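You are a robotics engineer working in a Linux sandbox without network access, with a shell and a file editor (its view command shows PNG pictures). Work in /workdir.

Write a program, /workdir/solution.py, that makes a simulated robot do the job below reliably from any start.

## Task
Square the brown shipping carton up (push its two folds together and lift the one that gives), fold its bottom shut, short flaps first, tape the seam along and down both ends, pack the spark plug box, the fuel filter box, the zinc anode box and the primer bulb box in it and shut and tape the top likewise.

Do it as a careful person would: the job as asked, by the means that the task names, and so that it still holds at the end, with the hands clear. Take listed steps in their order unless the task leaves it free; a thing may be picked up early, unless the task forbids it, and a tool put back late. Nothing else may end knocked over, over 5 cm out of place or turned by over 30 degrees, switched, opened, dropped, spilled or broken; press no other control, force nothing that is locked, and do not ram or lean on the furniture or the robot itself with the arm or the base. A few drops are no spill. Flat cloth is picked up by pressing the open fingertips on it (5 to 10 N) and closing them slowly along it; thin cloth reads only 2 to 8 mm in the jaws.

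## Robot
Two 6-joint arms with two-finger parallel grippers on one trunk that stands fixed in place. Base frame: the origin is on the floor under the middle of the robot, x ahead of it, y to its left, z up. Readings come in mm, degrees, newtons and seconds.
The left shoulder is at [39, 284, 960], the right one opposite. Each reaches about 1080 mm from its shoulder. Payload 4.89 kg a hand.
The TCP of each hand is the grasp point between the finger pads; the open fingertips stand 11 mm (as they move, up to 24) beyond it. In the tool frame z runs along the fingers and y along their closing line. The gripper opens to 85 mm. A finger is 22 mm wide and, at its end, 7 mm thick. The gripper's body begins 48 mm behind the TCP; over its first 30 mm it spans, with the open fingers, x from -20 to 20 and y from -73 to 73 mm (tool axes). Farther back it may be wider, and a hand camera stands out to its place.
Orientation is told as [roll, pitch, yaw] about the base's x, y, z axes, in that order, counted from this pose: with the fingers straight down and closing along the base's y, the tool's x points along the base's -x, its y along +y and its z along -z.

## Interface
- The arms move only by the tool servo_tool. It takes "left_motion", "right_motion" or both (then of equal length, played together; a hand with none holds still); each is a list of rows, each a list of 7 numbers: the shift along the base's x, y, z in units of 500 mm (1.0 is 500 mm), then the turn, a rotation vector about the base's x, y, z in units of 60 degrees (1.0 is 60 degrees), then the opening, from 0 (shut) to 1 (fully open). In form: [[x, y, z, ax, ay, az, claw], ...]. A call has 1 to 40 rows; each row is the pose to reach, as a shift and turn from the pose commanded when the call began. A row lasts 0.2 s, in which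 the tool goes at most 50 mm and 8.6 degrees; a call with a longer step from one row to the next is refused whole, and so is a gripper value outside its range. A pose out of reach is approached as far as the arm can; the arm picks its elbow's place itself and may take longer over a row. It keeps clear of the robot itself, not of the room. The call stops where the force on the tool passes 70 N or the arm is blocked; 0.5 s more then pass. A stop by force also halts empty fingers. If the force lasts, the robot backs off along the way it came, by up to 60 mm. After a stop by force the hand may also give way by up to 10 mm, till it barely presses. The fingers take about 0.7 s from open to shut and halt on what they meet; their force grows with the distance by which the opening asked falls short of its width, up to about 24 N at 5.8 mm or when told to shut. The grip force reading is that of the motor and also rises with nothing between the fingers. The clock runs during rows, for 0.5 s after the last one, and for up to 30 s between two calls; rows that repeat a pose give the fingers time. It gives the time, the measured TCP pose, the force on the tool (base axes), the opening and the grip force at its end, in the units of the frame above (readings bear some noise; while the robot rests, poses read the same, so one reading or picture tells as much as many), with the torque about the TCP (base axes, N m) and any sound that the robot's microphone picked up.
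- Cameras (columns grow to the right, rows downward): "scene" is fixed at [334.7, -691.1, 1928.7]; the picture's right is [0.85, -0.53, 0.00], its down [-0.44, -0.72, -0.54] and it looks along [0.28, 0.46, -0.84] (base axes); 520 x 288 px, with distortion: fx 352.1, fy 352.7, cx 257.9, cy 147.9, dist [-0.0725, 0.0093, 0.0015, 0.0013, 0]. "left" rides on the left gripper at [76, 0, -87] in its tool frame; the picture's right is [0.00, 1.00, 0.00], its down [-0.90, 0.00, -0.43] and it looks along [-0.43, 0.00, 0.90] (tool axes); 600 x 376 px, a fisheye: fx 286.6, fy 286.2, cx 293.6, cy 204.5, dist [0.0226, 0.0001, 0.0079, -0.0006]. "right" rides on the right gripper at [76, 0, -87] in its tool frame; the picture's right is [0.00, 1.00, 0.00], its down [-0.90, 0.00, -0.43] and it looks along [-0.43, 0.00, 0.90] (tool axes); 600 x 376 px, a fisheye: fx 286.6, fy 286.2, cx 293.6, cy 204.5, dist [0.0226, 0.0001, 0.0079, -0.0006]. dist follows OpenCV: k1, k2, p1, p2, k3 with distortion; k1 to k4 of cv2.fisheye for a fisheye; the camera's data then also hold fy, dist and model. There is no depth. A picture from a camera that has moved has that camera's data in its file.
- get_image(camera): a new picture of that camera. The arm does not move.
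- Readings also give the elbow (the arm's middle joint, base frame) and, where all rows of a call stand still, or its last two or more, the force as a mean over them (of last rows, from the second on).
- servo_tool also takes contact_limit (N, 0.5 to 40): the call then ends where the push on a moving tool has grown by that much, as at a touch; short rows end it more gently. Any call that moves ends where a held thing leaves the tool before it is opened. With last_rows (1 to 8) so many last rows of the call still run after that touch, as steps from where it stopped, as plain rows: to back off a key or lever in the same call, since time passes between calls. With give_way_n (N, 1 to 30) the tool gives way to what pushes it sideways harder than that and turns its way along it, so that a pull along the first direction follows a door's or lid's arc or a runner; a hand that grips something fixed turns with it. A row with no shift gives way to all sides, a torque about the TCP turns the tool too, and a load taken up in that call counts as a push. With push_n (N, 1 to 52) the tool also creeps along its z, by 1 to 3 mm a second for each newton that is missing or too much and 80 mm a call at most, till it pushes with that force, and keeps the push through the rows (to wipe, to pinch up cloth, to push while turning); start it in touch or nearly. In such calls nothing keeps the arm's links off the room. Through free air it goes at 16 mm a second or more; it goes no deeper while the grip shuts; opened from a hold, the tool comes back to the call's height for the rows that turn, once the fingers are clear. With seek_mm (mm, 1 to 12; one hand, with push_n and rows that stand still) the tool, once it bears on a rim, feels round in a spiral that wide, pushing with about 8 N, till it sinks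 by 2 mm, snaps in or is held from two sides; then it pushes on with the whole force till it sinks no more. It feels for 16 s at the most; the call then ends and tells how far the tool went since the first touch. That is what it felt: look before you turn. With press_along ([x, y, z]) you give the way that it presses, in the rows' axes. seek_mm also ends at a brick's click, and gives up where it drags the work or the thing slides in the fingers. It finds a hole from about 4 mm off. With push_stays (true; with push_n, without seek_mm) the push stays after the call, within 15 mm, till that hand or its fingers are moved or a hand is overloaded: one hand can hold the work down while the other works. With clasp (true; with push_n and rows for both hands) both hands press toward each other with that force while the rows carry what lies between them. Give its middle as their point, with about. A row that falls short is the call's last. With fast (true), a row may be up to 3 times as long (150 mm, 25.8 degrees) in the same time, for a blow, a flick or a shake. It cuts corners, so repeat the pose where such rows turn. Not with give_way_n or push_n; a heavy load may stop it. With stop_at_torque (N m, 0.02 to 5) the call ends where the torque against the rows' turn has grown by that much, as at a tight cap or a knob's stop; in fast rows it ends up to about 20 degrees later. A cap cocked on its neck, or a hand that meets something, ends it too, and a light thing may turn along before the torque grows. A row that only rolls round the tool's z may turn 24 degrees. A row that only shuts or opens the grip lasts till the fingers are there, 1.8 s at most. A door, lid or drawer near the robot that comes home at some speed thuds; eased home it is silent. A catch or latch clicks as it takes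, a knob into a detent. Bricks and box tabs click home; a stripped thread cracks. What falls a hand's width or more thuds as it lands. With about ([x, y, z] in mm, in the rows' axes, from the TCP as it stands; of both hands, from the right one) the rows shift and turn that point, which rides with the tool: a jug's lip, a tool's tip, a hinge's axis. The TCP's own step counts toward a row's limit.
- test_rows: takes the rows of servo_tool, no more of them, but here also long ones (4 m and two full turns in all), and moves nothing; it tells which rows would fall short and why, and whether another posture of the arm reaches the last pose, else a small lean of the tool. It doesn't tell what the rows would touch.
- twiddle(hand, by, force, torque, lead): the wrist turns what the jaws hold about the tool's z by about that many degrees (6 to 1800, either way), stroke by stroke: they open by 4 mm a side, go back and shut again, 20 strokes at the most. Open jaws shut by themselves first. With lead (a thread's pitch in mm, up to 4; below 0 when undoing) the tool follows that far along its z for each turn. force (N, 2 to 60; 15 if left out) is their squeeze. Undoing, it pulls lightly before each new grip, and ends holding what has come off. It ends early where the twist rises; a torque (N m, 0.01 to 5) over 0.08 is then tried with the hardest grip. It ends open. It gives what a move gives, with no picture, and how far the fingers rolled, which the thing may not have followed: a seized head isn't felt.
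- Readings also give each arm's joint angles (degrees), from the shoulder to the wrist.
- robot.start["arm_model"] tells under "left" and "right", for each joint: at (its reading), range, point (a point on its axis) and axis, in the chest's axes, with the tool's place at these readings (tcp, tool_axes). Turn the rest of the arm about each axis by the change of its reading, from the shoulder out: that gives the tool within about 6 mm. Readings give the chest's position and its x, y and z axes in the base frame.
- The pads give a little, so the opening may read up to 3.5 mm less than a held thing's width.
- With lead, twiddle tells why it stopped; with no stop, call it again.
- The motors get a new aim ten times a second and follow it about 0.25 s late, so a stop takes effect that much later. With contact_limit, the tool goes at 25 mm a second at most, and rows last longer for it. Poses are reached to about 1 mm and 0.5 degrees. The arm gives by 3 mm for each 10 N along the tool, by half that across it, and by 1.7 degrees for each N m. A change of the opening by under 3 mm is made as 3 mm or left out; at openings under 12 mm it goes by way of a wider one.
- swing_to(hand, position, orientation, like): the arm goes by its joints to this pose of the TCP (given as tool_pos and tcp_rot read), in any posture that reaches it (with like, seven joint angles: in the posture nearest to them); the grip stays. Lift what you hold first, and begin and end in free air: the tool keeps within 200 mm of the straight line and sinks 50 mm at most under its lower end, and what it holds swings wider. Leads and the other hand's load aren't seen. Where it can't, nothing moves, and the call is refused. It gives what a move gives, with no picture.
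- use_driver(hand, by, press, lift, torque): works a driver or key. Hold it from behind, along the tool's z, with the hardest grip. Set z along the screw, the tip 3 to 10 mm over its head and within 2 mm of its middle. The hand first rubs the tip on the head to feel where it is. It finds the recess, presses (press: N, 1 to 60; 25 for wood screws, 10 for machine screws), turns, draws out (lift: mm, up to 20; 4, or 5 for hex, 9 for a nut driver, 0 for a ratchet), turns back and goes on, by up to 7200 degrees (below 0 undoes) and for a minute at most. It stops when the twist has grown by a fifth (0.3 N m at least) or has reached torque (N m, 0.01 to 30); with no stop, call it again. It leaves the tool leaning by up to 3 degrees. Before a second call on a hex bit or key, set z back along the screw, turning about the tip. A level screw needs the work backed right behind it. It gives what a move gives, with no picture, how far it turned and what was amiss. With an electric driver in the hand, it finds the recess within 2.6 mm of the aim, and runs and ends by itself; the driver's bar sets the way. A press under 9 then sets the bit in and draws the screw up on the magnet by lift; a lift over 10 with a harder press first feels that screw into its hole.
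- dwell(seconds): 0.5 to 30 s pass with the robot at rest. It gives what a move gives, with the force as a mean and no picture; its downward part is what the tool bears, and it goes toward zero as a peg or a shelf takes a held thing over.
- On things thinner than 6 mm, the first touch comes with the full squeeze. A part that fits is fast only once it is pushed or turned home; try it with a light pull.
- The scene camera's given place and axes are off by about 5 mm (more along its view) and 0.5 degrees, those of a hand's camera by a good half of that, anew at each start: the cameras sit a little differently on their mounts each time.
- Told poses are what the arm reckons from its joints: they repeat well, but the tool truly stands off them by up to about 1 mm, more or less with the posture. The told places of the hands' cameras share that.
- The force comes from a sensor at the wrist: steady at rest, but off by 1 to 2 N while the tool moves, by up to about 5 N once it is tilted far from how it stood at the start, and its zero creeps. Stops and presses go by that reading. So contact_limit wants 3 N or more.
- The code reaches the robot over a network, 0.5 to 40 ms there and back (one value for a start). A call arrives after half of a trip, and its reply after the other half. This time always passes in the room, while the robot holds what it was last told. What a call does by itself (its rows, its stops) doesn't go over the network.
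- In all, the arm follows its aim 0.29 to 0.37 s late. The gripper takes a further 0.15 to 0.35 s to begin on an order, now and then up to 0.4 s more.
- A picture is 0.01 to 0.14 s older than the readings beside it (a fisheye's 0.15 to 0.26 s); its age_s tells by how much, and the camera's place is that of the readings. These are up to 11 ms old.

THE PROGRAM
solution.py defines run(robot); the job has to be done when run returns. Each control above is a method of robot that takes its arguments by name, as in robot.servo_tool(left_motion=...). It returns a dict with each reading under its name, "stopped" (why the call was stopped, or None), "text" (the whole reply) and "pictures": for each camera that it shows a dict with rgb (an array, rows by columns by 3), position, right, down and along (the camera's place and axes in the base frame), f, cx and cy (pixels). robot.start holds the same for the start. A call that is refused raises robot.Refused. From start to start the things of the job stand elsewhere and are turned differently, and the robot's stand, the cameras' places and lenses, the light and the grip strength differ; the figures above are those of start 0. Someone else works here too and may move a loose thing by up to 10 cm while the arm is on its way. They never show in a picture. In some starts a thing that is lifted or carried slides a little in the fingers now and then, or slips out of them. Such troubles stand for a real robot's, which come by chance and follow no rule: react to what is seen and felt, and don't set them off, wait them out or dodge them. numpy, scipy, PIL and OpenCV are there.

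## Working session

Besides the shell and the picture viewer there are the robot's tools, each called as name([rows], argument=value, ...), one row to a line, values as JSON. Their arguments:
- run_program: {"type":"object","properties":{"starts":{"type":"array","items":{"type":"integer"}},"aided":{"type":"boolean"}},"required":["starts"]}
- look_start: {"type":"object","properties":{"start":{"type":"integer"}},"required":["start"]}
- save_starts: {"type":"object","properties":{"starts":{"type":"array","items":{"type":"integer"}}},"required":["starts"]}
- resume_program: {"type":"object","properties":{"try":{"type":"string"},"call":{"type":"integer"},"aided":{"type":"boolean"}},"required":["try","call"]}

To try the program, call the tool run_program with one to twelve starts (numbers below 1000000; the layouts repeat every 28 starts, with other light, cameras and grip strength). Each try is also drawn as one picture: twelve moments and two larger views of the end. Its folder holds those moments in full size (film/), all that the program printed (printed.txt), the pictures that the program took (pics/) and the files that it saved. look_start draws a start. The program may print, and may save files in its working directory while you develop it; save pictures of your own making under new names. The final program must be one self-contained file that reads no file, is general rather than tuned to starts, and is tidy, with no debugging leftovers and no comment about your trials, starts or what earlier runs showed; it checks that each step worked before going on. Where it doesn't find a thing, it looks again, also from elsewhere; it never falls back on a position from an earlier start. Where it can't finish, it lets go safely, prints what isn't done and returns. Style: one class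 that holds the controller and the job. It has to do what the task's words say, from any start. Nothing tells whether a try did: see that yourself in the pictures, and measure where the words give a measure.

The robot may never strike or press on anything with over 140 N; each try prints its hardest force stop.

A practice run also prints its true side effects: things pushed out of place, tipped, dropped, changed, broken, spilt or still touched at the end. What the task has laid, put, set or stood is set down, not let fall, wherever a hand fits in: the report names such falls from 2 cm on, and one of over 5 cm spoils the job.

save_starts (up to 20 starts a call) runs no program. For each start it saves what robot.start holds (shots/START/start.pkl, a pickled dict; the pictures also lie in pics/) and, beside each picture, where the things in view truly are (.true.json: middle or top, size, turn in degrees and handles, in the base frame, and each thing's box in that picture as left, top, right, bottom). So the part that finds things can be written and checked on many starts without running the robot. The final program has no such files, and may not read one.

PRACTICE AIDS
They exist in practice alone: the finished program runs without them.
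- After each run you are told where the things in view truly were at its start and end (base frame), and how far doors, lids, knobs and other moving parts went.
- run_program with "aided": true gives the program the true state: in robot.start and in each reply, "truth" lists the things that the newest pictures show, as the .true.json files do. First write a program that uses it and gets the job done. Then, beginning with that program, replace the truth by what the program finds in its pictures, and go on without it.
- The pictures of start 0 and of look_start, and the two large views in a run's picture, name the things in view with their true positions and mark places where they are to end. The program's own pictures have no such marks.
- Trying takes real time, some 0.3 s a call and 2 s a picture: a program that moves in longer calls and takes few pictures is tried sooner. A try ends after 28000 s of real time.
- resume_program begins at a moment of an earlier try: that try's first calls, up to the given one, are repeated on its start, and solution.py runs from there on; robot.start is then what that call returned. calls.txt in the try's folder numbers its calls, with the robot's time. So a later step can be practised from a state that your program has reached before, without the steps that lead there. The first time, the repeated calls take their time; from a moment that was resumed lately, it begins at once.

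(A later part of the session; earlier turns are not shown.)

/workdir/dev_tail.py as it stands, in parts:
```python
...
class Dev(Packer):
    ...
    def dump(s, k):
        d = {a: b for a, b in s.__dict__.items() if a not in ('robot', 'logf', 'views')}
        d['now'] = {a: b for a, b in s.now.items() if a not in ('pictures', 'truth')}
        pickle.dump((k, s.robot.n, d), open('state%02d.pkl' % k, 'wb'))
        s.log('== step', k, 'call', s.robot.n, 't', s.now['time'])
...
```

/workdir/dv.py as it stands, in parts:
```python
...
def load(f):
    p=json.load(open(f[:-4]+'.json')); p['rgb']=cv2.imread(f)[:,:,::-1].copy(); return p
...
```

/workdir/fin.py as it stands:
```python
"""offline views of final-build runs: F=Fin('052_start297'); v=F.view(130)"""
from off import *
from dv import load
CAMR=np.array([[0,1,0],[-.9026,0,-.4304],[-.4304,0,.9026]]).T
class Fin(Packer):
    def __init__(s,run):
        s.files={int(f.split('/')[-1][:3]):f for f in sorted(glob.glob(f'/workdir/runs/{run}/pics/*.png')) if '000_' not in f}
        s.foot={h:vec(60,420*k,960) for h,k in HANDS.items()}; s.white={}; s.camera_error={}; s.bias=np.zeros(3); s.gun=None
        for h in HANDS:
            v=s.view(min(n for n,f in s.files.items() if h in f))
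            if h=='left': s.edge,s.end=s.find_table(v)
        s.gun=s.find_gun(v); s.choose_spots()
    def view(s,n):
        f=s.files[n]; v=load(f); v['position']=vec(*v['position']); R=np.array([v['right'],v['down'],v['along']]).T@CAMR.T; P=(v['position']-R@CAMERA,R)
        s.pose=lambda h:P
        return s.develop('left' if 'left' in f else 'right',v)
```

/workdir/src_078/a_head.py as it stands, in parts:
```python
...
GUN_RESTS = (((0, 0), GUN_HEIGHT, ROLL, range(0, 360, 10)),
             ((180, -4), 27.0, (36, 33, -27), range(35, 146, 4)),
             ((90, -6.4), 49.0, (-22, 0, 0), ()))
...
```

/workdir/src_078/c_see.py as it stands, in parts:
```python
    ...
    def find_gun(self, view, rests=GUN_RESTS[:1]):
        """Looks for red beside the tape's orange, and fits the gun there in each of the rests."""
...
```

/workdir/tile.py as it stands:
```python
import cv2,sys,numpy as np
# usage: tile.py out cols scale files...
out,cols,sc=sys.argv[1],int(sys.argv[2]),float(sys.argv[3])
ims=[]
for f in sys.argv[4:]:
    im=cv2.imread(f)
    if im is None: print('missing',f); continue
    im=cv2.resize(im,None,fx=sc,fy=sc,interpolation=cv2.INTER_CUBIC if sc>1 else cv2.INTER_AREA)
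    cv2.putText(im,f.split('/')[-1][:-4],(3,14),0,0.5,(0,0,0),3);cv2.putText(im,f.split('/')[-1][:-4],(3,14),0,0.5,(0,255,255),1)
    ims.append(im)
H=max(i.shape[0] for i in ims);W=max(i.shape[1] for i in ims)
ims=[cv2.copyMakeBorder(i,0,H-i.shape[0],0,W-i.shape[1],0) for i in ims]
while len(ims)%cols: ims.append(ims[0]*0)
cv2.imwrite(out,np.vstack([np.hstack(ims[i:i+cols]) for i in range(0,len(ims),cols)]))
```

run_program(starts=[7110,7093,7105,7106,7086,7100,7084,7087,7090,7095,7098,7103])

```text
start 7110: the program ran to its end; ended at 928 s after 396 calls; force stops 0; side effects: none; picture: runs/078_start7110/film.png
truly, at the start (base frame, mm): brown shipping carton middle [692.0, -170.0, 742.0], turned -91.0 degrees; spark plug box middle [671.0, 159.0, 754.0], turned -105.0 degrees; brown shipping carton inside top [648.0, -169.0, 818.0], turned -91.0 degrees; fuel filter box middle [839.0, 160.0, 760.0], turned -105.0 degrees; zinc anode box middle [722.0, 6.0, 755.0], turned 132.0 degrees; primer bulb box middle [963.0, 30.0, 761.0], turned 67.0 degrees; brown shipping carton back wall middle [690.0, -320.0, 751.0], turned to 178.0 degrees (shut 90.0, open 0.0); brown shipping carton back top flap middle [778.0, -322.0, 751.0], turned to 0.0 degrees (shut 90.0, open 0.0); brown shipping carton back bottom flap middle [601.0, -318.0, 751.0], turned to 0.0 degrees (shut 90.0, open 0.0); brown shipping carton front top flap middle [781.0, -172.0, 742.0], turned to 0.0 degrees (shut 90.0, open 0.0); brown shipping carton front bottom flap middle [603.0, -169.0, 742.0], turned to 0.0 degrees (shut 90.0, open 0.0); brown shipping carton left wall middle [693.0, -135.0, 748.0], turned to 2.0 degrees (shut 90.0, open 0.0); brown shipping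 carton left top flap middle [778.0, -137.0, 748.0], turned to 0.0 degrees (shut 90.0, open 0.0); brown shipping carton left bottom flap middle [608.0, -134.0, 748.0], turned to 0.0 degrees (shut 90.0, open 0.0); red tape gun middle [884.0, -637.0, 769.0], turned 17.0 degrees
truly, at the end (base frame, mm): brown shipping carton middle [779.0, -59.0, 792.0], turned -46.0 degrees; brown shipping carton back top flap middle [698.0, -140.0, 843.0], turned to 90.0 degrees (shut 90.0, open 0.0); brown shipping carton right top flap middle [776.0, -166.0, 839.0], turned to 89.8 degrees (shut 90.0, open 0.0)
truly, parts that move: brown shipping carton back wall turns from 90 (shut) to 0 (open) degrees: 178 at the start, 45 to 178 on the way, 90.9 at the end; brown shipping carton back top flap turns from 90 (shut) to 0 (open) degrees: 0 at the start, -1.4 to 90.3 on the way, 90 at the end; brown shipping carton back bottom flap turns from 90 (shut) to 0 (open) degrees: 0 at the start, -0.3 to 90.3 on the way, 90 at the end; brown shipping carton front top flap turns from 90 (shut) to 0 (open) degrees: 0 at the start, -0.2 to 90.3 on the way, 90.1 at the end; brown shipping carton front bottom flap turns from 90 (shut) to 0 (open) degrees: 0 at the start, 0 to 90.3 on the way, 90 at the end; brown shipping carton left wall turns from 90 (shut) to 0 (open) degrees: 2 at the start, 2 to 135 on the way, 89.1 at the end; brown shipping carton left top flap turns from 90 (shut) to 0 (open) degrees: 0 at the start, 0 to 90 on the way, 89.8 at the end; brown shipping carton left bottom flap turns from 90 (shut) to 0 (open) degrees: 0 at the start, 0 to 93.1 on the way, 89.7 at the end
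The carton is packed and taped.

start 7093: the program ran to its end; ended at 953 s after 405 calls; force stops 0; side effects: none; picture: runs/078_start7093/film.png
truly, at the start (base frame, mm): brown shipping carton middle [883.0, -220.0, 742.0], turned -79.0 degrees; spark plug box middle [797.0, -5.0, 754.0], turned -101.0 degrees; brown shipping carton inside top [839.0, -229.0, 818.0], turned -79.0 degrees; fuel filter box middle [828.0, 83.0, 760.0], turned -179.0 degrees; zinc anode box middle [914.0, 2.0, 755.0], turned -65.0 degrees; primer bulb box middle [1014.0, 162.0, 761.0], turned 103.0 degrees; brown shipping carton back bottom flap middle [824.0, -384.0, 751.0], turned to 0.0 degrees (shut 90.0, open 0.0); brown shipping carton front bottom flap middle [796.0, -237.0, 742.0], turned to 0.0 degrees (shut 90.0, open 0.0); brown shipping carton back wall middle [911.0, -367.0, 751.0], turned to 178.0 degrees (shut 90.0, open 0.0); brown shipping carton left bottom flap middle [793.0, -202.0, 748.0], turned to 0.0 degrees (shut 90.0, open 0.0); brown shipping carton left wall middle [876.0, -186.0, 748.0], turned to 2.0 degrees (shut 90.0, open 0.0); brown shipping carton back top flap middle [998.0, -351.0, 751.0], turned to 0.0 degrees (shut 90.0, open 0.0)
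truly, at the end (base frame, mm): brown shipping carton middle [854.0, -57.0, 792.0], turned -46.0 degrees
truly, parts that move: brown shipping carton back bottom flap turns from 90 (shut) to 0 (open) degrees: 0 at the start, -0.1 to 90.3 on the way, 90 at the end; brown shipping carton front bottom flap turns from 90 (shut) to 0 (open) degrees: 0 at the start, -0.1 to 90.3 on the way, 90 at the end; brown shipping carton back wall turns from 90 (shut) to 0 (open) degrees: 178 at the start, 45 to 178 on the way, 91.8 at the end; brown shipping carton left bottom flap turns from 90 (shut) to 0 (open) degrees: 0 at the start, 0 to 93.1 on the way, 89.7 at the end; brown shipping carton left wall turns from 90 (shut) to 0 (open) degrees: 2 at the start, 2 to 135 on the way, 88.2 at the end; brown shipping carton back top flap turns from 90 (shut) to 0 (open) degrees: 0 at the start, -1.7 to 90.3 on the way, 90 at the end; brown shipping carton left top flap turns from 90 (shut) to 0 (open) degrees: 0 at the start, 0 to 90 on the way, 89.8 at the end; brown shipping carton front top flap turns from 90 (shut) to 0 (open) degrees: 0 at the start, 0 to 90.3 on the way, 90.1 at the end
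The carton is packed and taped.

start 7105: the program ran to its end; ended at 945 s after 400 calls; force stops 0; side effects: none; picture: runs/078_start7105/film.png
truly, at the start (base frame, mm): brown shipping carton middle [818.0, -153.0, 742.0], turned -87.0 degrees; spark plug box middle [758.0, 38.0, 754.0], turned 30.0 degrees; brown shipping carton inside top [774.0, -155.0, 818.0], turned -87.0 degrees; fuel filter box middle [778.0, 239.0, 760.0], turned -159.0 degrees; zinc anode box middle [887.0, 34.0, 755.0], turned -101.0 degrees; primer bulb box middle [986.0, 220.0, 761.0], turned 133.0 degrees; brown shipping carton front bottom flap middle [730.0, -157.0, 742.0], turned to 0.0 degrees (shut 90.0, open 0.0); brown shipping carton left bottom flap middle [732.0, -122.0, 748.0], turned to 0.0 degrees (shut 90.0, open 0.0); brown shipping carton back bottom flap middle [737.0, -307.0, 751.0], turned to 0.0 degrees (shut 90.0, open 0.0); brown shipping carton left wall middle [817.0, -118.0, 748.0], turned to 2.0 degrees (shut 90.0, open 0.0); brown shipping carton back wall middle [825.0, -302.0, 751.0], turned to 178.0 degrees (shut 90.0, open 0.0)
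truly, at the end (base frame, mm): brown shipping carton middle [811.0, -56.0, 792.0], turned -46.0 degrees; brown shipping carton back top flap middle [729.0, -138.0, 843.0], turned to 89.8 degrees (shut 90.0, open 0.0)
truly, parts that move: brown shipping carton front bottom flap turns from 90 (shut) to 0 (open) degrees: 0 at the start, 0 to 90.2 on the way, 90 at the end; brown shipping carton left bottom flap turns from 90 (shut) to 0 (open) degrees: 0 at the start, 0 to 93.2 on the way, 89.7 at the end; brown shipping carton back bottom flap turns from 90 (shut) to 0 (open) degrees: 0 at the start, -0.2 to 90.3 on the way, 90 at the end; brown shipping carton left wall turns from 90 (shut) to 0 (open) degrees: 2 at the start, 2 to 135 on the way, 88.8 at the end; brown shipping carton back wall turns from 90 (shut) to 0 (open) degrees: 178 at the start, 45 to 178 on the way, 91.2 at the end; brown shipping carton left top flap turns from 90 (shut) to 0 (open) degrees: 0 at the start, 0 to 90 on the way, 89.7 at the end; brown shipping carton front top flap turns from 90 (shut) to 0 (open) degrees: 0 at the start, 0 to 90.3 on the way, 90 at the end; brown shipping carton back top flap turns from 90 (shut) to 0 (open) degrees: 0 at the start, -0.7 to 90.2 on the way, 89.8 at the end
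The carton is packed and taped.

start 7106: the program ran to its end; ended at 818 s after 348 calls; force stops 0; side effects: none; picture: runs/078_start7106/film.png
truly, at the start (base frame, mm): brown shipping carton middle [805.0, -94.0, 742.0], turned -95.0 degrees; spark plug box middle [802.0, 308.0, 754.0], turned 88.0 degrees; brown shipping carton inside top [761.0, -91.0, 818.0], turned -95.0 degrees; fuel filter box middle [708.0, 361.0, 760.0], turned -26.0 degrees; zinc anode box middle [765.0, 120.0, 755.0], turned -111.0 degrees; primer bulb box middle [974.0, 269.0, 761.0], turned -61.0 degrees; brown shipping carton front bottom flap middle [717.0, -87.0, 742.0], turned to 0.0 degrees (shut 90.0, open 0.0); brown shipping carton left bottom flap middle [724.0, -52.0, 748.0], turned to 0.0 degrees (shut 90.0, open 0.0); brown shipping carton back bottom flap middle [705.0, -236.0, 751.0], turned to 0.0 degrees (shut 90.0, open 0.0); brown shipping carton left wall middle [808.0, -59.0, 748.0], turned to 2.0 degrees (shut 90.0, open 0.0); brown shipping carton back wall middle [793.0, -244.0, 751.0], turned to 178.0 degrees (shut 90.0, open 0.0); brown shipping carton left top flap middle [893.0, -66.0, 748.0], turned to 0.0 degrees (shut 90.0, open 0.0); brown shipping carton front top flap middle [894.0, -101.0, 742.0], turned to 0.0 degrees (shut 90.0, open 0.0); brown shipping carton back top flap middle [882.0, -251.0, 751.0], turned to 0.0 degrees (shut 90.0, open 0.0)
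truly, at the end (base frame, mm): brown shipping carton middle [779.0, -59.0, 792.0], turned -45.0 degrees; brown shipping carton back top flap middle [698.0, -141.0, 843.0], turned to 89.8 degrees (shut 90.0, open 0.0); brown shipping carton right top flap middle [777.0, -166.0, 839.0], turned to 89.7 degrees (shut 90.0, open 0.0)
truly, parts that move: brown shipping carton front bottom flap turns from 90 (shut) to 0 (open) degrees: 0 at the start, 0 to 90.2 on the way, 90 at the end; brown shipping carton left bottom flap turns from 90 (shut) to 0 (open) degrees: 0 at the start, 0 to 93.2 on the way, 89.7 at the end; brown shipping carton back bottom flap turns from 90 (shut) to 0 (open) degrees: 0 at the start, -0.4 to 90.3 on the way, 90 at the end; brown shipping carton left wall turns from 90 (shut) to 0 (open) degrees: 2 at the start, 2 to 135 on the way, 89.6 at the end; brown shipping carton back wall turns from 90 (shut) to 0 (open) degrees: 178 at the start, 45 to 178 on the way, 90.4 at the end; brown shipping carton left top flap turns from 90 (shut) to 0 (open) degrees: 0 at the start, 0 to 92.2 on the way, 89.7 at the end; brown shipping carton front top flap turns from 90 (shut) to 0 (open) degrees: 0 at the start, 0 to 90.3 on the way, 90 at the end; brown shipping carton back top flap turns from 90 (shut) to 0 (open) degrees: 0 at the start, -1.2 to 90.2 on the way, 89.8 at the end
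The carton is packed and taped.

start 7086: the program ran to its end; ended at 845 s after 360 calls; force stops 0; side effects: none; picture: runs/078_start7086/film.png
truly, at the start (base frame, mm): brown shipping carton middle [740.0, -147.0, 742.0], turned -67.0 degrees; spark plug box middle [799.0, 163.0, 754.0], turned -113.0 degrees; brown shipping carton inside top [699.0, -165.0, 818.0], turned -67.0 degrees; fuel filter box middle [762.0, 292.0, 760.0], turned -69.0 degrees; zinc anode box middle [849.0, 45.0, 755.0], turned -157.0 degrees; primer bulb box middle [923.0, 169.0, 761.0], turned 35.0 degrees; brown shipping carton back bottom flap middle [718.0, -320.0, 751.0], turned to 0.0 degrees (shut 90.0, open 0.0); brown shipping carton right bottom flap middle [735.0, -351.0, 744.0], turned to -0.0 degrees (shut 90.0, open 0.0); brown shipping carton back wall middle [799.0, -285.0, 751.0], turned to 178.0 degrees (shut 90.0, open 0.0); brown shipping carton front bottom flap middle [659.0, -182.0, 742.0], turned to 0.0 degrees (shut 90.0, open 0.0); brown shipping carton left bottom flap middle [648.0, -149.0, 748.0], turned to 0.0 degrees (shut 90.0, open 0.0); brown shipping carton left wall middle [726.0, -115.0, 748.0], turned to 2.0 degrees (shut 90.0, open 0.0); brown shipping carton back top flap middle [881.0, -250.0, 751.0], turned to 0.0 degrees (shut 90.0, open 0.0); red tape gun middle [841.0, -593.0, 769.0], turned 6.0 degrees
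truly, at the end (base frame, mm): brown shipping carton middle [779.0, -60.0, 792.0], turned -45.0 degrees; brown shipping carton back top flap middle [698.0, -142.0, 843.0], turned to 90.0 degrees (shut 90.0, open 0.0); brown shipping carton right top flap middle [777.0, -167.0, 839.0], turned to 89.8 degrees (shut 90.0, open 0.0)
truly, parts that move: brown shipping carton back bottom flap turns from 90 (shut) to 0 (open) degrees: 0 at the start, 0 to 90.3 on the way, 90 at the end; brown shipping carton right bottom flap turns from 90 (shut) to 0 (open) degrees: -0 at the start, -0.1 to 93.4 on the way, 89.7 at the end; brown shipping carton back wall turns from 90 (shut) to 0 (open) degrees: 178 at the start, 45 to 178 on the way, 90.6 at the end; brown shipping carton front bottom flap turns from 90 (shut) to 0 (open) degrees: 0 at the start, 0 to 90.3 on the way, 90 at the end; brown shipping carton left bottom flap turns from 90 (shut) to 0 (open) degrees: 0 at the start, 0 to 92.8 on the way, 89.7 at the end; brown shipping carton left wall turns from 90 (shut) to 0 (open) degrees: 2 at the start, 2 to 135 on the way, 89.4 at the end; brown shipping carton back top flap turns from 90 (shut) to 0 (open) degrees: 0 at the start, -1.7 to 90.3 on the way, 90 at the end; brown shipping carton left top flap turns from 90 (shut) to 0 (open) degrees: 0 at the start, 0 to 92.3 on the way, 89.8 at the end
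The carton is packed and taped.

start 7100: the program ran to its end; ended at 916 s after 386 calls; force stops 0; side effects: none; picture: runs/078_start7100/film.png
truly, at the start (base frame, mm): brown shipping carton middle [810.0, -209.0, 742.0], turned -65.0 degrees; spark plug box middle [850.0, 27.0, 754.0], turned -81.0 degrees; brown shipping carton inside top [770.0, -228.0, 818.0], turned -65.0 degrees; fuel filter box middle [938.0, 126.0, 760.0], turned 119.0 degrees; zinc anode box middle [718.0, 159.0, 755.0], turned 52.0 degrees; primer bulb box middle [684.0, -8.0, 761.0], turned 56.0 degrees; brown shipping carton back bottom flap middle [794.0, -383.0, 751.0], turned to 0.0 degrees (shut 90.0, open 0.0); brown shipping carton front bottom flap middle [730.0, -247.0, 742.0], turned to 0.0 degrees (shut 90.0, open 0.0); brown shipping carton left bottom flap middle [718.0, -214.0, 748.0], turned to 0.0 degrees (shut 90.0, open 0.0); brown shipping carton back wall middle [874.0, -345.0, 751.0], turned to 178.0 degrees (shut 90.0, open 0.0); brown shipping carton left wall middle [795.0, -177.0, 748.0], turned to 2.0 degrees (shut 90.0, open 0.0); brown shipping carton back top flap middle [954.0, -307.0, 751.0], turned to 0.0 degrees (shut 90.0, open 0.0); brown shipping carton front top flap middle [890.0, -171.0, 742.0], turned to 0.0 degrees (shut 90.0, open 0.0); brown shipping carton left top flap middle [872.0, -141.0, 748.0], turned to 0.0 degrees (shut 90.0, open 0.0)
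truly, at the end (base frame, mm): brown shipping carton middle [777.0, -61.0, 792.0], turned -46.0 degrees; brown shipping carton back top flap middle [696.0, -143.0, 843.0], turned to 89.8 degrees (shut 90.0, open 0.0); brown shipping carton right top flap middle [774.0, -169.0, 839.0], turned to 89.7 degrees (shut 90.0, open 0.0)
truly, parts that move: brown shipping carton back bottom flap turns from 90 (shut) to 0 (open) degrees: 0 at the start, -0.3 to 90.3 on the way, 90 at the end; brown shipping carton front bottom flap turns from 90 (shut) to 0 (open) degrees: 0 at the start, 0 to 90.3 on the way, 90 at the end; brown shipping carton left bottom flap turns from 90 (shut) to 0 (open) degrees: 0 at the start, 0 to 93.4 on the way, 89.7 at the end; brown shipping carton back wall turns from 90 (shut) to 0 (open) degrees: 178 at the start, 45 to 178 on the way, 90.7 at the end; brown shipping carton left wall turns from 90 (shut) to 0 (open) degrees: 2 at the start, 2 to 135 on the way, 89.3 at the end; brown shipping carton back top flap turns from 90 (shut) to 0 (open) degrees: 0 at the start, -1.5 to 90.2 on the way, 89.8 at the end; brown shipping carton front top flap turns from 90 (shut) to 0 (open) degrees: 0 at the start, 0 to 90.3 on the way, 90 at the end; brown shipping carton left top flap turns from 90 (shut) to 0 (open) degrees: 0 at the start, 0 to 91.7 on the way, 89.7 at the end
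The carton is packed and taped.

start 7084: the program ran to its end; ended at 443 s after 211 calls; force stops 0; side effects: none; picture: runs/078_start7084/film.png
truly, at the start (base frame, mm): brown shipping carton middle [753.0, -225.0, 742.0], turned -95.0 degrees; spark plug box middle [716.0, 135.0, 754.0], turned -68.0 degrees; brown shipping carton inside top [709.0, -221.0, 818.0], turned -95.0 degrees; fuel filter box middle [819.0, 188.0, 760.0], turned -132.0 degrees; zinc anode box middle [762.0, -2.0, 755.0], turned -135.0 degrees; primer bulb box middle [901.0, 8.0, 761.0], turned -19.0 degrees; brown shipping carton back bottom flap middle [651.0, -366.0, 751.0], turned to 0.0 degrees (shut 90.0, open 0.0); brown shipping carton back wall middle [739.0, -374.0, 751.0], turned to 178.0 degrees (shut 90.0, open 0.0); brown shipping carton front bottom flap middle [665.0, -217.0, 742.0], turned to 0.0 degrees (shut 90.0, open 0.0); brown shipping carton left bottom flap middle [672.0, -182.0, 748.0], turned to 0.0 degrees (shut 90.0, open 0.0); brown shipping carton left wall middle [756.0, -190.0, 748.0], turned to 2.0 degrees (shut 90.0, open 0.0); brown shipping carton back top flap middle [828.0, -382.0, 751.0], turned to 0.0 degrees (shut 90.0, open 0.0); brown shipping carton front top flap middle [842.0, -233.0, 742.0], turned to 0.0 degrees (shut 90.0, open 0.0); brown shipping carton left top flap middle [841.0, -198.0, 748.0], turned to 0.0 degrees (shut 90.0, open 0.0)
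truly, at the end (base frame, mm): brown shipping carton middle [657.0, -161.0, 866.0], turned -44.0 degrees; spark plug box middle [685.0, 210.0, 754.0], turned 0.0 degrees; brown shipping carton inside top [711.0, -106.0, 911.0], turned -44.0 degrees; fuel filter box middle [836.0, 182.0, 760.0], turned -90.0 degrees; zinc anode box middle [819.0, 300.0, 755.0], turned 0.0 degrees; primer bulb box middle [685.0, 300.0, 761.0], turned 0.0 degrees; brown shipping carton front bottom flap middle [678.0, -140.0, 941.0], turned to 51.5 degrees (shut 90.0, open 0.0); brown shipping carton right bottom flap middle [764.0, -158.0, 915.0], turned to 87.3 degrees (shut 90.0, open 0.0); brown shipping carton right wall middle [791.0, -185.0, 866.0], turned to 89.7 degrees (shut 90.0, open 0.0); brown shipping carton back bottom flap middle [744.0, -73.0, 941.0], turned to 51.6 degrees (shut 90.0, open 0.0); brown shipping carton left bottom flap middle [659.0, -55.0, 915.0], turned to 87.3 degrees (shut 90.0, open 0.0)
truly, parts that move: brown shipping carton back bottom flap turns from 90 (shut) to 0 (open) degrees: 0 at the start, -0.3 to 90.3 on the way, 51.6 at the end; brown shipping carton back wall turns from 90 (shut) to 0 (open) degrees: 178 at the start, 45 to 178 on the way, 90.4 at the end; brown shipping carton front bottom flap turns from 90 (shut) to 0 (open) degrees: 0 at the start, 0 to 89.8 on the way, 51.5 at the end; brown shipping carton left bottom flap turns from 90 (shut) to 0 (open) degrees: 0 at the start, 0 to 93.5 on the way, 87.3 at the end; brown shipping carton left wall turns from 90 (shut) to 0 (open) degrees: 2 at the start, 2 to 135 on the way, 89.6 at the end; brown shipping carton back top flap turns from 90 (shut) to 0 (open) degrees: 0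 at the start, -1.7 to 0.8 on the way, 0.1 at the end; brown shipping carton front top flap turns from 90 (shut) to 0 (open) degrees: 0 at the start, -0.2 to 1.6 on the way, 1.6 at the end; brown shipping carton left top flap turns from 90 (shut) to 0 (open) degrees: 0 at the start, 0 to 0.4 on the way, 0.3 at the end
Trouble while trying to shut and tape the bottom: stopped in row 7 (right hand): the held thing left the tool; the commanded pose is now the measured one
Trouble while trying to shut and tape the bottom: the tape gun is not to be seen
Trouble while trying to shut and tape the bottom: the tape gun is not to be seen
Trouble while trying to shut and tape the bottom: the tape gun is not to be seen
Not done: shut and tape the bottom, turn the carton back, lay the carton on its side, stand the carton upright, pack the spark plug box, pack the fuel filter box, pack the zinc anode box, pack the primer bulb box, turn the packed carton, shut and tape the top, clear the hands

start 7087: the program ran to its end; ended at 858 s after 362 calls; force stops 0; side effects: none; picture: runs/078_start7087/film.png
truly, at the start (base frame, mm): brown shipping carton middle [850.0, -233.0, 742.0], turned -111.0 degrees; spark plug box middle [802.0, 250.0, 754.0], turned 41.0 degrees; brown shipping carton inside top [808.0, -217.0, 818.0], turned -111.0 degrees; fuel filter box middle [865.0, 143.0, 760.0], turned -90.0 degrees; zinc anode box middle [754.0, 2.0, 755.0], turned -111.0 degrees; primer bulb box middle [992.0, -19.0, 761.0], turned 0.0 degrees; brown shipping carton back bottom flap middle [714.0, -342.0, 751.0], turned to 0.0 degrees (shut 90.0, open 0.0); brown shipping carton right bottom flap middle [705.0, -376.0, 744.0], turned to -0.0 degrees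 (shut 90.0, open 0.0); brown shipping carton back wall middle [797.0, -373.0, 751.0], turned to 178.0 degrees (shut 90.0, open 0.0); brown shipping carton front bottom flap middle [766.0, -202.0, 742.0], turned to 0.0 degrees (shut 90.0, open 0.0); brown shipping carton back top flap middle [880.0, -404.0, 751.0], turned to 0.0 degrees (shut 90.0, open 0.0); brown shipping carton left bottom flap middle [782.0, -170.0, 748.0], turned to 0.0 degrees (shut 90.0, open 0.0); brown shipping carton left wall middle [862.0, -200.0, 748.0], turned to 2.0 degrees (shut 90.0, open 0.0); brown shipping carton front top flap middle [933.0, -264.0, 742.0], turned to 0.0 degrees (shut 90.0, open 0.0); brown shipping carton left top flap middle [942.0, -230.0, 748.0], turned to 0.0 degrees (shut 90.0, open 0.0)
truly, at the end (base frame, mm): brown shipping carton middle [778.0, -59.0, 792.0], turned -45.0 degrees; brown shipping carton back top flap middle [698.0, -142.0, 843.0], turned to 90.0 degrees (shut 90.0, open 0.0); brown shipping carton right top flap middle [776.0, -166.0, 839.0], turned to 89.8 degrees (shut 90.0, open 0.0)
truly, parts that move: brown shipping carton back bottom flap turns from 90 (shut) to 0 (open) degrees: 0 at the start, -0.2 to 90.3 on the way, 90 at the end; brown shipping carton right bottom flap turns from 90 (shut) to 0 (open) degrees: -0 at the start, -0 to 94.4 on the way, 89.7 at the end; brown shipping carton back wall turns from 90 (shut) to 0 (open) degrees: 178 at the start, 45 to 178 on the way, 91 at the end; brown shipping carton front bottom flap turns from 90 (shut) to 0 (open) degrees: 0 at the start, -0.1 to 90.3 on the way, 90 at the end; brown shipping carton back top flap turns from 90 (shut) to 0 (open) degrees: 0 at the start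, -2 to 90.3 on the way, 90 at the end; brown shipping carton left bottom flap turns from 90 (shut) to 0 (open) degrees: 0 at the start, 0 to 94.1 on the way, 89.7 at the end; brown shipping carton left wall turns from 90 (shut) to 0 (open) degrees: 2 at the start, 2 to 135 on the way, 89 at the end; brown shipping carton front top flap turns from 90 (shut) to 0 (open) degrees: 0 at the start, 0 to 90.3 on the way, 90.1 at the end
The carton is packed and taped.

start 7090: the program ran to its end; ended at 950 s after 395 calls; force stops 0; side effects: none; picture: runs/078_start7090/film.png
truly, at the start (base frame, mm): brown shipping carton middle [828.0, -211.0, 742.0], turned -93.0 degrees; spark plug box middle [729.0, -10.0, 754.0], turned 92.0 degrees; brown shipping carton inside top [784.0, -209.0, 818.0], turned -93.0 degrees; fuel filter box middle [957.0, 154.0, 760.0], turned -145.0 degrees; zinc anode box middle [850.0, 15.0, 755.0], turned -95.0 degrees; primer bulb box middle [984.0, -2.0, 761.0], turned -79.0 degrees; brown shipping carton back bottom flap middle [732.0, -357.0, 751.0], turned to 0.0 degrees (shut 90.0, open 0.0); brown shipping carton right bottom flap middle [735.0, -392.0, 744.0], turned to -0.0 degrees (shut 90.0, open 0.0); brown shipping carton front bottom flap middle [740.0, -207.0, 742.0], turned to 0.0 degrees (shut 90.0, open 0.0); brown shipping carton back wall middle [821.0, -361.0, 751.0], turned to 178.0 degrees (shut 90.0, open 0.0); brown shipping carton left bottom flap middle [745.0, -172.0, 748.0], turned to 0.0 degrees (shut 90.0, open 0.0); brown shipping carton left wall middle [830.0, -176.0, 748.0], turned to 2.0 degrees (shut 90.0, open 0.0); brown shipping carton back top flap middle [910.0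, -365.0, 751.0], turned to 0.0 degrees (shut 90.0, open 0.0); brown shipping carton front top flap middle [917.0, -216.0, 742.0], turned to 0.0 degrees (shut 90.0, open 0.0)
truly, at the end (base frame, mm): brown shipping carton middle [814.0, -58.0, 792.0], turned -46.0 degrees; brown shipping carton back top flap middle [732.0, -141.0, 843.0], turned to 89.7 degrees (shut 90.0, open 0.0)
truly, parts that move: brown shipping carton back bottom flap turns from 90 (shut) to 0 (open) degrees: 0 at the start, 0 to 90.3 on the way, 90 at the end; brown shipping carton right bottom flap turns from 90 (shut) to 0 (open) degrees: -0 at the start, -0 to 92.9 on the way, 89.7 at the end; brown shipping carton front bottom flap turns from 90 (shut) to 0 (open) degrees: 0 at the start, -0.1 to 90.1 on the way, 90 at the end; brown shipping carton back wall turns from 90 (shut) to 0 (open) degrees: 178 at the start, 45 to 178 on the way, 90.8 at the end; brown shipping carton left bottom flap turns from 90 (shut) to 0 (open) degrees: 0 at the start, 0 to 92.8 on the way, 89.7 at the end; brown shipping carton left wall turns from 90 (shut) to 0 (open) degrees: 2 at the start, 2 to 135 on the way, 89.2 at the end; brown shipping carton back top flap turns from 90 (shut) to 0 (open) degrees: 0 at the start, -1.1 to 90.1 on the way, 89.7 at the end; brown shipping carton front top flap turns from 90 (shut) to 0 (open) degrees: 0 at the start, 0 to 90.3 on the way, 90 at the end
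The carton is packed and taped.

start 7095: the program ran to its end; ended at 824 s after 343 calls; force stops 0; side effects: none; picture: runs/078_start7095/film.png
truly, at the start (base frame, mm): spark plug box middle [794.0, 121.0, 754.0], turned 87.0 degrees; brown shipping carton inside top [780.0, -45.0, 818.0], turned -90.0 degrees; fuel filter box middle [978.0, 171.0, 760.0], turned -100.0 degrees; zinc anode box middle [868.0, 328.0, 755.0], turned -104.0 degrees; primer bulb box middle [730.0, 368.0, 761.0], turned -177.0 degrees; brown shipping carton back bottom flap middle [736.0, -195.0, 751.0], turned to 0.0 degrees (shut 90.0, open 0.0); brown shipping carton back wall middle [825.0, -195.0, 751.0], turned to 178.0 degrees (shut 90.0, open 0.0); brown shipping carton front bottom flap middle [736.0, -45.0, 742.0], turned to 0.0 degrees (shut 90.0, open 0.0); brown shipping carton left bottom flap middle [740.0, -10.0, 748.0], turned to 0.0 degrees (shut 90.0, open 0.0); red tape gun middle [844.0, -456.0, 769.0], turned 10.0 degrees; brown shipping carton back top flap middle [914.0, -195.0, 751.0], turned to 0.0 degrees (shut 90.0, open 0.0); brown shipping carton left wall middle [825.0, -10.0, 748.0], turned to 2.0 degrees (shut 90.0, open 0.0)
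truly, at the end (base frame, mm): brown shipping carton middle [777.0, -59.0, 792.0], turned -46.0 degrees; brown shipping carton back top flap middle [697.0, -143.0, 843.0], turned to 89.8 degrees (shut 90.0, open 0.0); brown shipping carton right top flap middle [774.0, -168.0, 839.0], turned to 89.7 degrees (shut 90.0, open 0.0)
truly, parts that move: brown shipping carton back bottom flap turns from 90 (shut) to 0 (open) degrees: 0 at the start, -0.3 to 90.3 on the way, 90 at the end; brown shipping carton back wall turns from 90 (shut) to 0 (open) degrees: 178 at the start, 45 to 178 on the way, 91.6 at the end; brown shipping carton front bottom flap turns from 90 (shut) to 0 (open) degrees: 0 at the start, 0 to 90.2 on the way, 90 at the end; brown shipping carton left bottom flap turns from 90 (shut) to 0 (open) degrees: 0 at the start, 0 to 93.4 on the way, 89.7 at the end; brown shipping carton back top flap turns from 90 (shut) to 0 (open) degrees: 0 at the start, -1.4 to 90.1 on the way, 89.8 at the end; brown shipping carton left wall turns from 90 (shut) to 0 (open) degrees: 2 at the start, 2 to 135 on the way, 88.4 at the end; brown shipping carton left top flap turns from 90 (shut) to 0 (open) degrees: 0 at the start, 0 to 90 on the way, 89.7 at the end; brown shipping carton front top flap turns from 90 (shut) to 0 (open) degrees: 0 at the start, 0 to 90.3 on the way, 90 at the end
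The carton is packed and taped.

start 7098: the program ran to its end; ended at 866 s after 371 calls; force stops 0; side effects: none; picture: runs/078_start7098/film.png
truly, at the start (base frame, mm): brown shipping carton middle [747.0, -220.0, 742.0], turned -80.0 degrees; spark plug box middle [707.0, -7.0, 754.0], turned 90.0 degrees; brown shipping carton inside top [703.0, -228.0, 818.0], turned -80.0 degrees; fuel filter box middle [880.0, 154.0, 760.0], turned 121.0 degrees; zinc anode box middle [739.0, 198.0, 755.0], turned -43.0 degrees; primer bulb box middle [869.0, 12.0, 761.0], turned 12.0 degrees; brown shipping carton left bottom flap middle [657.0, -201.0, 748.0], turned to 0.0 degrees (shut 90.0, open 0.0); brown shipping carton front bottom flap middle [660.0, -236.0, 742.0], turned to 0.0 degrees (shut 90.0, open 0.0); brown shipping carton back bottom flap middle [686.0, -383.0, 751.0], turned to 0.0 degrees (shut 90.0, open 0.0); brown shipping carton left wall middle [741.0, -186.0, 748.0], turned to 2.0 degrees (shut 90.0, open 0.0); brown shipping carton back wall middle [774.0, -368.0, 751.0], turned to 178.0 degrees (shut 90.0, open 0.0); brown shipping carton left top flap middle [824.0, -171.0, 748.0], turned to 0.0 degrees (shut 90.0, open 0.0); brown shipping carton front top flap middle [834.0, -204.0, 742.0], turned to 0.0 degrees (shut 90.0, open 0.0); brown shipping carton back top flap middle [861.0, -352.0, 751.0], turned to 0.0 degrees (shut 90.0, open 0.0)
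truly, at the end (base frame, mm): brown shipping carton middle [779.0, -59.0, 792.0], turned -45.0 degrees; brown shipping carton back top flap middle [698.0, -142.0, 843.0], turned to 90.0 degrees (shut 90.0, open 0.0); brown shipping carton right top flap middle [776.0, -166.0, 839.0], turned to 89.8 degrees (shut 90.0, open 0.0)
truly, parts that move: brown shipping carton left bottom flap turns from 90 (shut) to 0 (open) degrees: 0 at the start, 0 to 93.3 on the way, 89.7 at the end; brown shipping carton front bottom flap turns from 90 (shut) to 0 (open) degrees: 0 at the start, 0 to 90.1 on the way, 90 at the end; brown shipping carton back bottom flap turns from 90 (shut) to 0 (open) degrees: 0 at the start, -0.1 to 90.3 on the way, 90 at the end; brown shipping carton left wall turns from 90 (shut) to 0 (open) degrees: 2 at the start, 2 to 135 on the way, 89.3 at the end; brown shipping carton back wall turns from 90 (shut) to 0 (open) degrees: 178 at the start, 45 to 178 on the way, 90.7 at the end; brown shipping carton left top flap turns from 90 (shut) to 0 (open) degrees: 0 at the start, 0 to 90.5 on the way, 89.8 at the end; brown shipping carton front top flap turns from 90 (shut) to 0 (open) degrees: 0 at the start, -0.2 to 90.3 on the way, 90.1 at the end; brown shipping carton back top flap turns from 90 (shut) to 0 (open) degrees: 0 at the start, -0.9 to 90.3 on the way, 90 at the end
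Trouble while trying to make room for the carton: stopped in row 6 (left hand): the held thing left the tool; the commanded pose is now the measured one
The carton is packed and taped.

start 7103: the program ran to its end; ended at 806 s after 346 calls; force stops 0; side effects: none; picture: runs/078_start7103/film.png
truly, at the start (base frame, mm): brown shipping carton middle [726.0, -182.0, 742.0], turned -93.0 degrees; spark plug box middle [713.0, 103.0, 754.0], turned -32.0 degrees; brown shipping carton inside top [681.0, -180.0, 818.0], turned -93.0 degrees; fuel filter box middle [685.0, 259.0, 760.0], turned 172.0 degrees; zinc anode box middle [789.0, 223.0, 755.0], turned 17.0 degrees; primer bulb box middle [861.0, 38.0, 761.0], turned -10.0 degrees; brown shipping carton back bottom flap middle [630.0, -328.0, 751.0], turned to 0.0 degrees (shut 90.0, open 0.0); brown shipping carton right bottom flap middle [633.0, -363.0, 744.0], turned to -0.0 degrees (shut 90.0, open 0.0); brown shipping carton back wall middle [719.0, -332.0, 751.0], turned to 178.0 degrees (shut 90.0, open 0.0); brown shipping carton right wall middle [717.0, -367.0, 744.0], turned to 2.0 degrees (shut 90.0, open 0.0); brown shipping carton back top flap middle [808.0, -336.0, 751.0], turned to 0.0 degrees (shut 90.0, open 0.0); brown shipping carton front bottom flap middle [637.0, -178.0, 742.0], turned to 0.0 degrees (shut 90.0, open 0.0); brown shipping carton left bottom flap middle [643.0, -143.0, 748.0], turned to 0.0 degrees (shut 90.0, open 0.0); red tape gun middle [760.0, -583.0, 769.0], turned 11.0 degrees; brown shipping carton left wall middle [728.0, -147.0, 748.0], turned to 2.0 degrees (shut 90.0, open 0.0); brown shipping carton front top flap middle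 [815.0, -186.0, 742.0], turned to 0.0 degrees (shut 90.0, open 0.0)
truly, at the end (base frame, mm): brown shipping carton middle [778.0, -60.0, 792.0], turned -45.0 degrees; brown shipping carton back top flap middle [697.0, -142.0, 843.0], turned to 90.0 degrees (shut 90.0, open 0.0); brown shipping carton right top flap middle [776.0, -167.0, 839.0], turned to 89.8 degrees (shut 90.0, open 0.0)
truly, parts that move: brown shipping carton back bottom flap turns from 90 (shut) to 0 (open) degrees: 0 at the start, 0 to 90.3 on the way, 90 at the end; brown shipping carton right bottom flap turns from 90 (shut) to 0 (open) degrees: -0 at the start, -0.1 to 94.3 on the way, 89.7 at the end; brown shipping carton back wall turns from 90 (shut) to 0 (open) degrees: 178 at the start, 45 to 178 on the way, 90.6 at the end; brown shipping carton right wall turns from 90 (shut) to 0 (open) degrees: 2 at the start, 2 to 135 on the way, 89.4 at the end; brown shipping carton back top flap turns from 90 (shut) to 0 (open) degrees: 0 at the start, -1.9 to 90.3 on the way, 90 at the end; brown shipping carton front bottom flap turns from 90 (shut) to 0 (open) degrees: 0 at the start, 0 to 90.2 on the way, 90 at the end; brown shipping carton left bottom flap turns from 90 (shut) to 0 (open) degrees: 0 at the start, 0 to 93.7 on the way, 89.7 at the end; brown shipping carton left wall turns from 90 (shut) to 0 (open) degrees: 2 at the start, 2 to 135 on the way, 89.4 at the end
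The carton is packed and taped.
```

```bash
cd /workdir; P=runs/078_start7084/pics; ls $P | grep png | tail -22 | tr '\n' ' '; sed -n '160,180p' runs/078_start7084/calls.txt | tr '\n' ';'; python3 tile.py o.png 3 0.9 $(ls $P/*_right.png | tail -16 | head -6)
```

```text
120_right.png 130_right.png 140_right.png 171_right.png 173_right.png 188_left.png 190_left.png 201_right.png 203_right.png 205_right.png 207_right.png 209_right.png 218_right.png 220_right.png 222_right.png 224_right.png 226_right.png 235_right.png 237_right.png 239_right.png 241_right.png 243_right.png 160 369.8 s servo_tool;161 371.1 s servo_tool;162 372.9 s servo_tool;163 376.4 s servo_tool;164 378.8 s servo_tool;165 378.8 s get_image;166 381.1 s servo_tool;167 381.1 s get_image;168 383.6 s servo_tool;169 383.6 s get_image;170 386.0 s servo_tool;171 386.0 s get_image;172 388.3 s servo_tool;173 388.3 s get_image;174 389.8 s servo_tool;175 391.6 s servo_tool;176 394.1 s servo_tool;177 395.4 s servo_tool;178 397.2 s servo_tool;179 398.7 s servo_tool;180 401.1 s servo_tool;
```

View /workdir/o.png

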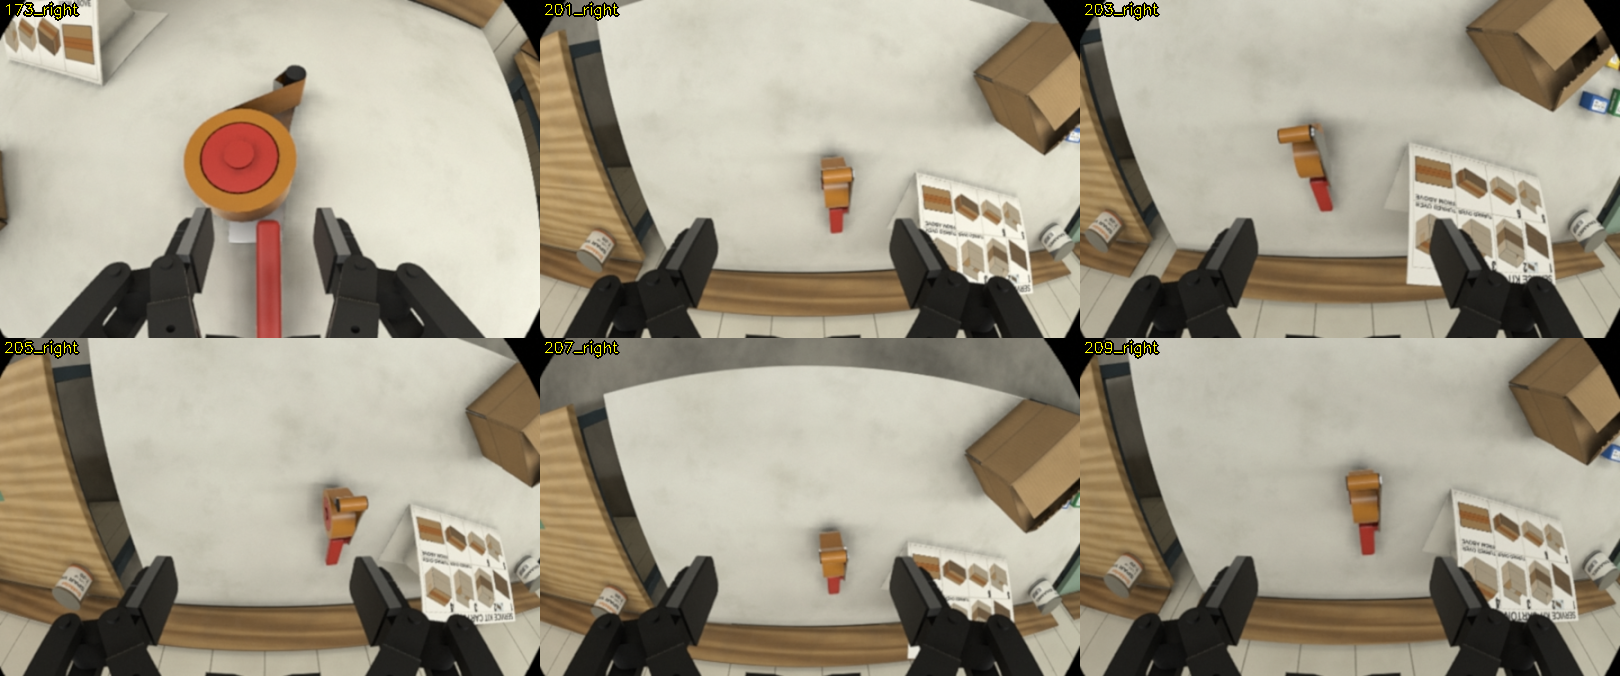

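```bash
cd /workdir && cat off.py dv.py | head -40; cat > t57.py <<'EOF'
import glob,pickle
out=[]
for f in sorted(glob.glob('runs/*/v*.pkl')):
    try: d=pickle.load(open(f,'rb'))
    except Exception: continue
    t=d[-1].get('red tape gun') if isinstance(d[-1],dict) else None
    if t and t.get('tilt',0) and t['tilt']>20 and t['centre'][2]<800 and 'right' not in d[2]: print(f,t['centre'],t['yaw'],t['tilt'],d[0]['position'].round())
EOF
python3 t57.py; grep -l "right hand): the held" runs/0[5-7]*/printed.txt
```

```text
"""offline helper: from off import *; s,v,T=view('032',80)"""
import glob,pickle,numpy as np
exec(''.join(open(f).read() for f in sorted(glob.glob('/workdir/src/*.py'))))
np.set_printoptions(precision=1,suppress=True,linewidth=200)
CAL={}
def view(run,n):
    v,pose,held,carton,shape,gun,edge,white,aside,T=pickle.load(open(glob.glob(f'/workdir/runs/{run}*/v{n:03d}.pkl')[0],'rb'))[:10]
    s=Packer.__new__(Packer); s.pose=lambda h:pose; s.held,s.carton,s.shape,s.gun,s.edge,s.white,s.camera_error=held,carton,shape,gun,edge,white,{h:e for h,e in aside.items() if np.ndim(e)}; s.camera_error.update(CAL); s.bias=np.zeros(3); s.end=520
    hand='left' if np.any([abs(0)]) else None
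    line=[l for l in open(glob.glob(f'/workdir/runs/{run}*/log.txt')[0]) if l.startswith(f'{n} PIC')][0]
    return s,s.develop('left' if "'left'" in line else 'right',v),T
def draw(v,model,place,k=2,img=None):
    im=cv2.resize((v['rgb'] if img is None else np.dstack([img*255]*3).astype(np.uint8))[:,:,::-1],None,fx=k,fy=k,interpolation=cv2.INTER_CUBIC)
    for m,p,n in model((v['position']-place[0])@place[1]):
        for q in project(v,place[0]+p@place[1].T): cv2.circle(im,(int((q[0]+.5)*k),int((q[1]+.5)*k)),1,(0,255,0),-1)
    return im
import json,glob,cv2,pickle,numpy as np
def load(f):
    p=json.load(open(f[:-4]+'.json')); p['rgb']=cv2.imread(f)[:,:,::-1].copy(); return p
def truth(k):
    T={}
    for f in glob.glob(f'/workdir/shots/{k%28}/pics/*.true.json'):
        t=json.load(open(f))
        for x in (t['things'] if isinstance(t,dict) else t): T[x['name']]=x
    return T
runs/050_start23/printed.txt
runs/051_start21/printed.txt
runs/052_start294/printed.txt
runs/052_start296/printed.txt
runs/052_start299/printed.txt
runs/052_start302/printed.txt
runs/053_start302/printed.txt
runs/059_start420/printed.txt
runs/059_start423/printed.txt
runs/062_start433/printed.txt
runs/067_start445/printed.txt
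runs/068_start456/printed.txt
runs/068_start461/printed.txt
runs/068_start462/printed.txt
runs/068_start463/printed.txt
runs/068_start465/printed.txt
runs/068_start466/printed.txt
runs/069_start7001/printed.txt
runs/069_start7005/printed.txt
runs/069_start7006/printed.txt
runs/070_start7000/printed.txt
runs/070_start7013/printed.txt
runs/070_start7017/printed.txt
runs/074_start7011/printed.txt
runs/077_start7026/printed.txt
runs/078_start7084/printed.txtTraceback (most recent call last):
  File "/workdir/t57.py", line 6, in <module>
    t=d[-1].get('red tape gun') if isinstance(d[-1],dict) else None
                                              ~^^^^
KeyError: -1
```

```bash
cd /workdir && cat > t58.py <<'EOF'
from fin import *
import subprocess
runs=[l.split('/')[1] for l in subprocess.getoutput('grep -l "right hand): the held" runs/0[5-7]*/printed.txt').split()]
out=[]
for r in runs:
    if r[:3] in('050','053','077'): continue
    F=Fin(r); seen=[]
    for n,f in F.files.items():
        if 'right' not in f or n<100: continue
        v=F.view(n)
        if v['position'][2]<1240 or v['position'][1]>-250: continue
        g=F.find_gun(v,GUN_RESTS); k=None if g is None else int(round(g[1][2,2]))
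        out.append((r,n,g,v,F.edge,F.end)); seen.append(f'{n}:{k}')
    print(r,' '.join(seen))
pickle.dump(out,open('guns.pkl','wb'))
EOF
time python3 t58.py; ls -d runs/04[4-9]* runs/050* | tr '\n' ' '
```

```text
051_start21 433:1 435:1 445:1 447:1 455:1 457:1
052_start294 411:1 413:1 421:1 423:1
052_start296 369:1 371:1 381:1 383:1 391:1 393:1
052_start299 360:1 362:1 370:1 372:1
052_start302 282:1 284:1
059_start420 226:1 228:1 237:1 239:1
059_start423 220:1 222:1 231:1 233:1
062_start433 220:1 222:1 231:1 233:1 430:1 432:1 440:1 442:1
067_start445 364:1 366:1 375:1 377:1
068_start456 415:1 417:1 426:1 428:1
068_start461 448:1 450:1 458:1 460:1
068_start462 158:1 161:1 171:1 173:1 182:1 184:1
068_start463 434:1 436:1 444:1 446:1
068_start465 416:1 418:1 427:1 429:1
068_start466 208:1 210:1 219:1 221:1 230:1 232:1
069_start7001 189:1 191:1 200:1 202:1
069_start7005 386:1 388:1 396:1 398:1
069_start7006 235:1 237:1 247:1 249:1 258:1 260:1
070_start7000 245:1 248:1 257:1 259:1 444:1 446:1 454:1 456:1
070_start7013 384:1 386:1 394:1 396:1
070_start7017 446:1 448:1 457:1 459:1 468:1 470:1
074_start7011 422:1 424:1 432:1 434:1
078_start7084 201:None 203:None 205:None 207:None 209:None 218:None 220:None 222:None 224:None 226:None 235:None 237:None 239:None 241:None 243:None
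runs/044_start21 runs/045_start21 runs/046_start13 runs/046_start19 runs/046_start21 runs/046_start23 runs/046_start9 runs/047_start21 runs/047_start23 runs/047_start9 runs/048_start21 runs/048_start23 runs/049_start21 runs/049_start23 runs/050_start21 runs/050_start23 
real	0m58.980s
user	0m52.546s
sys	0m3.609s
```

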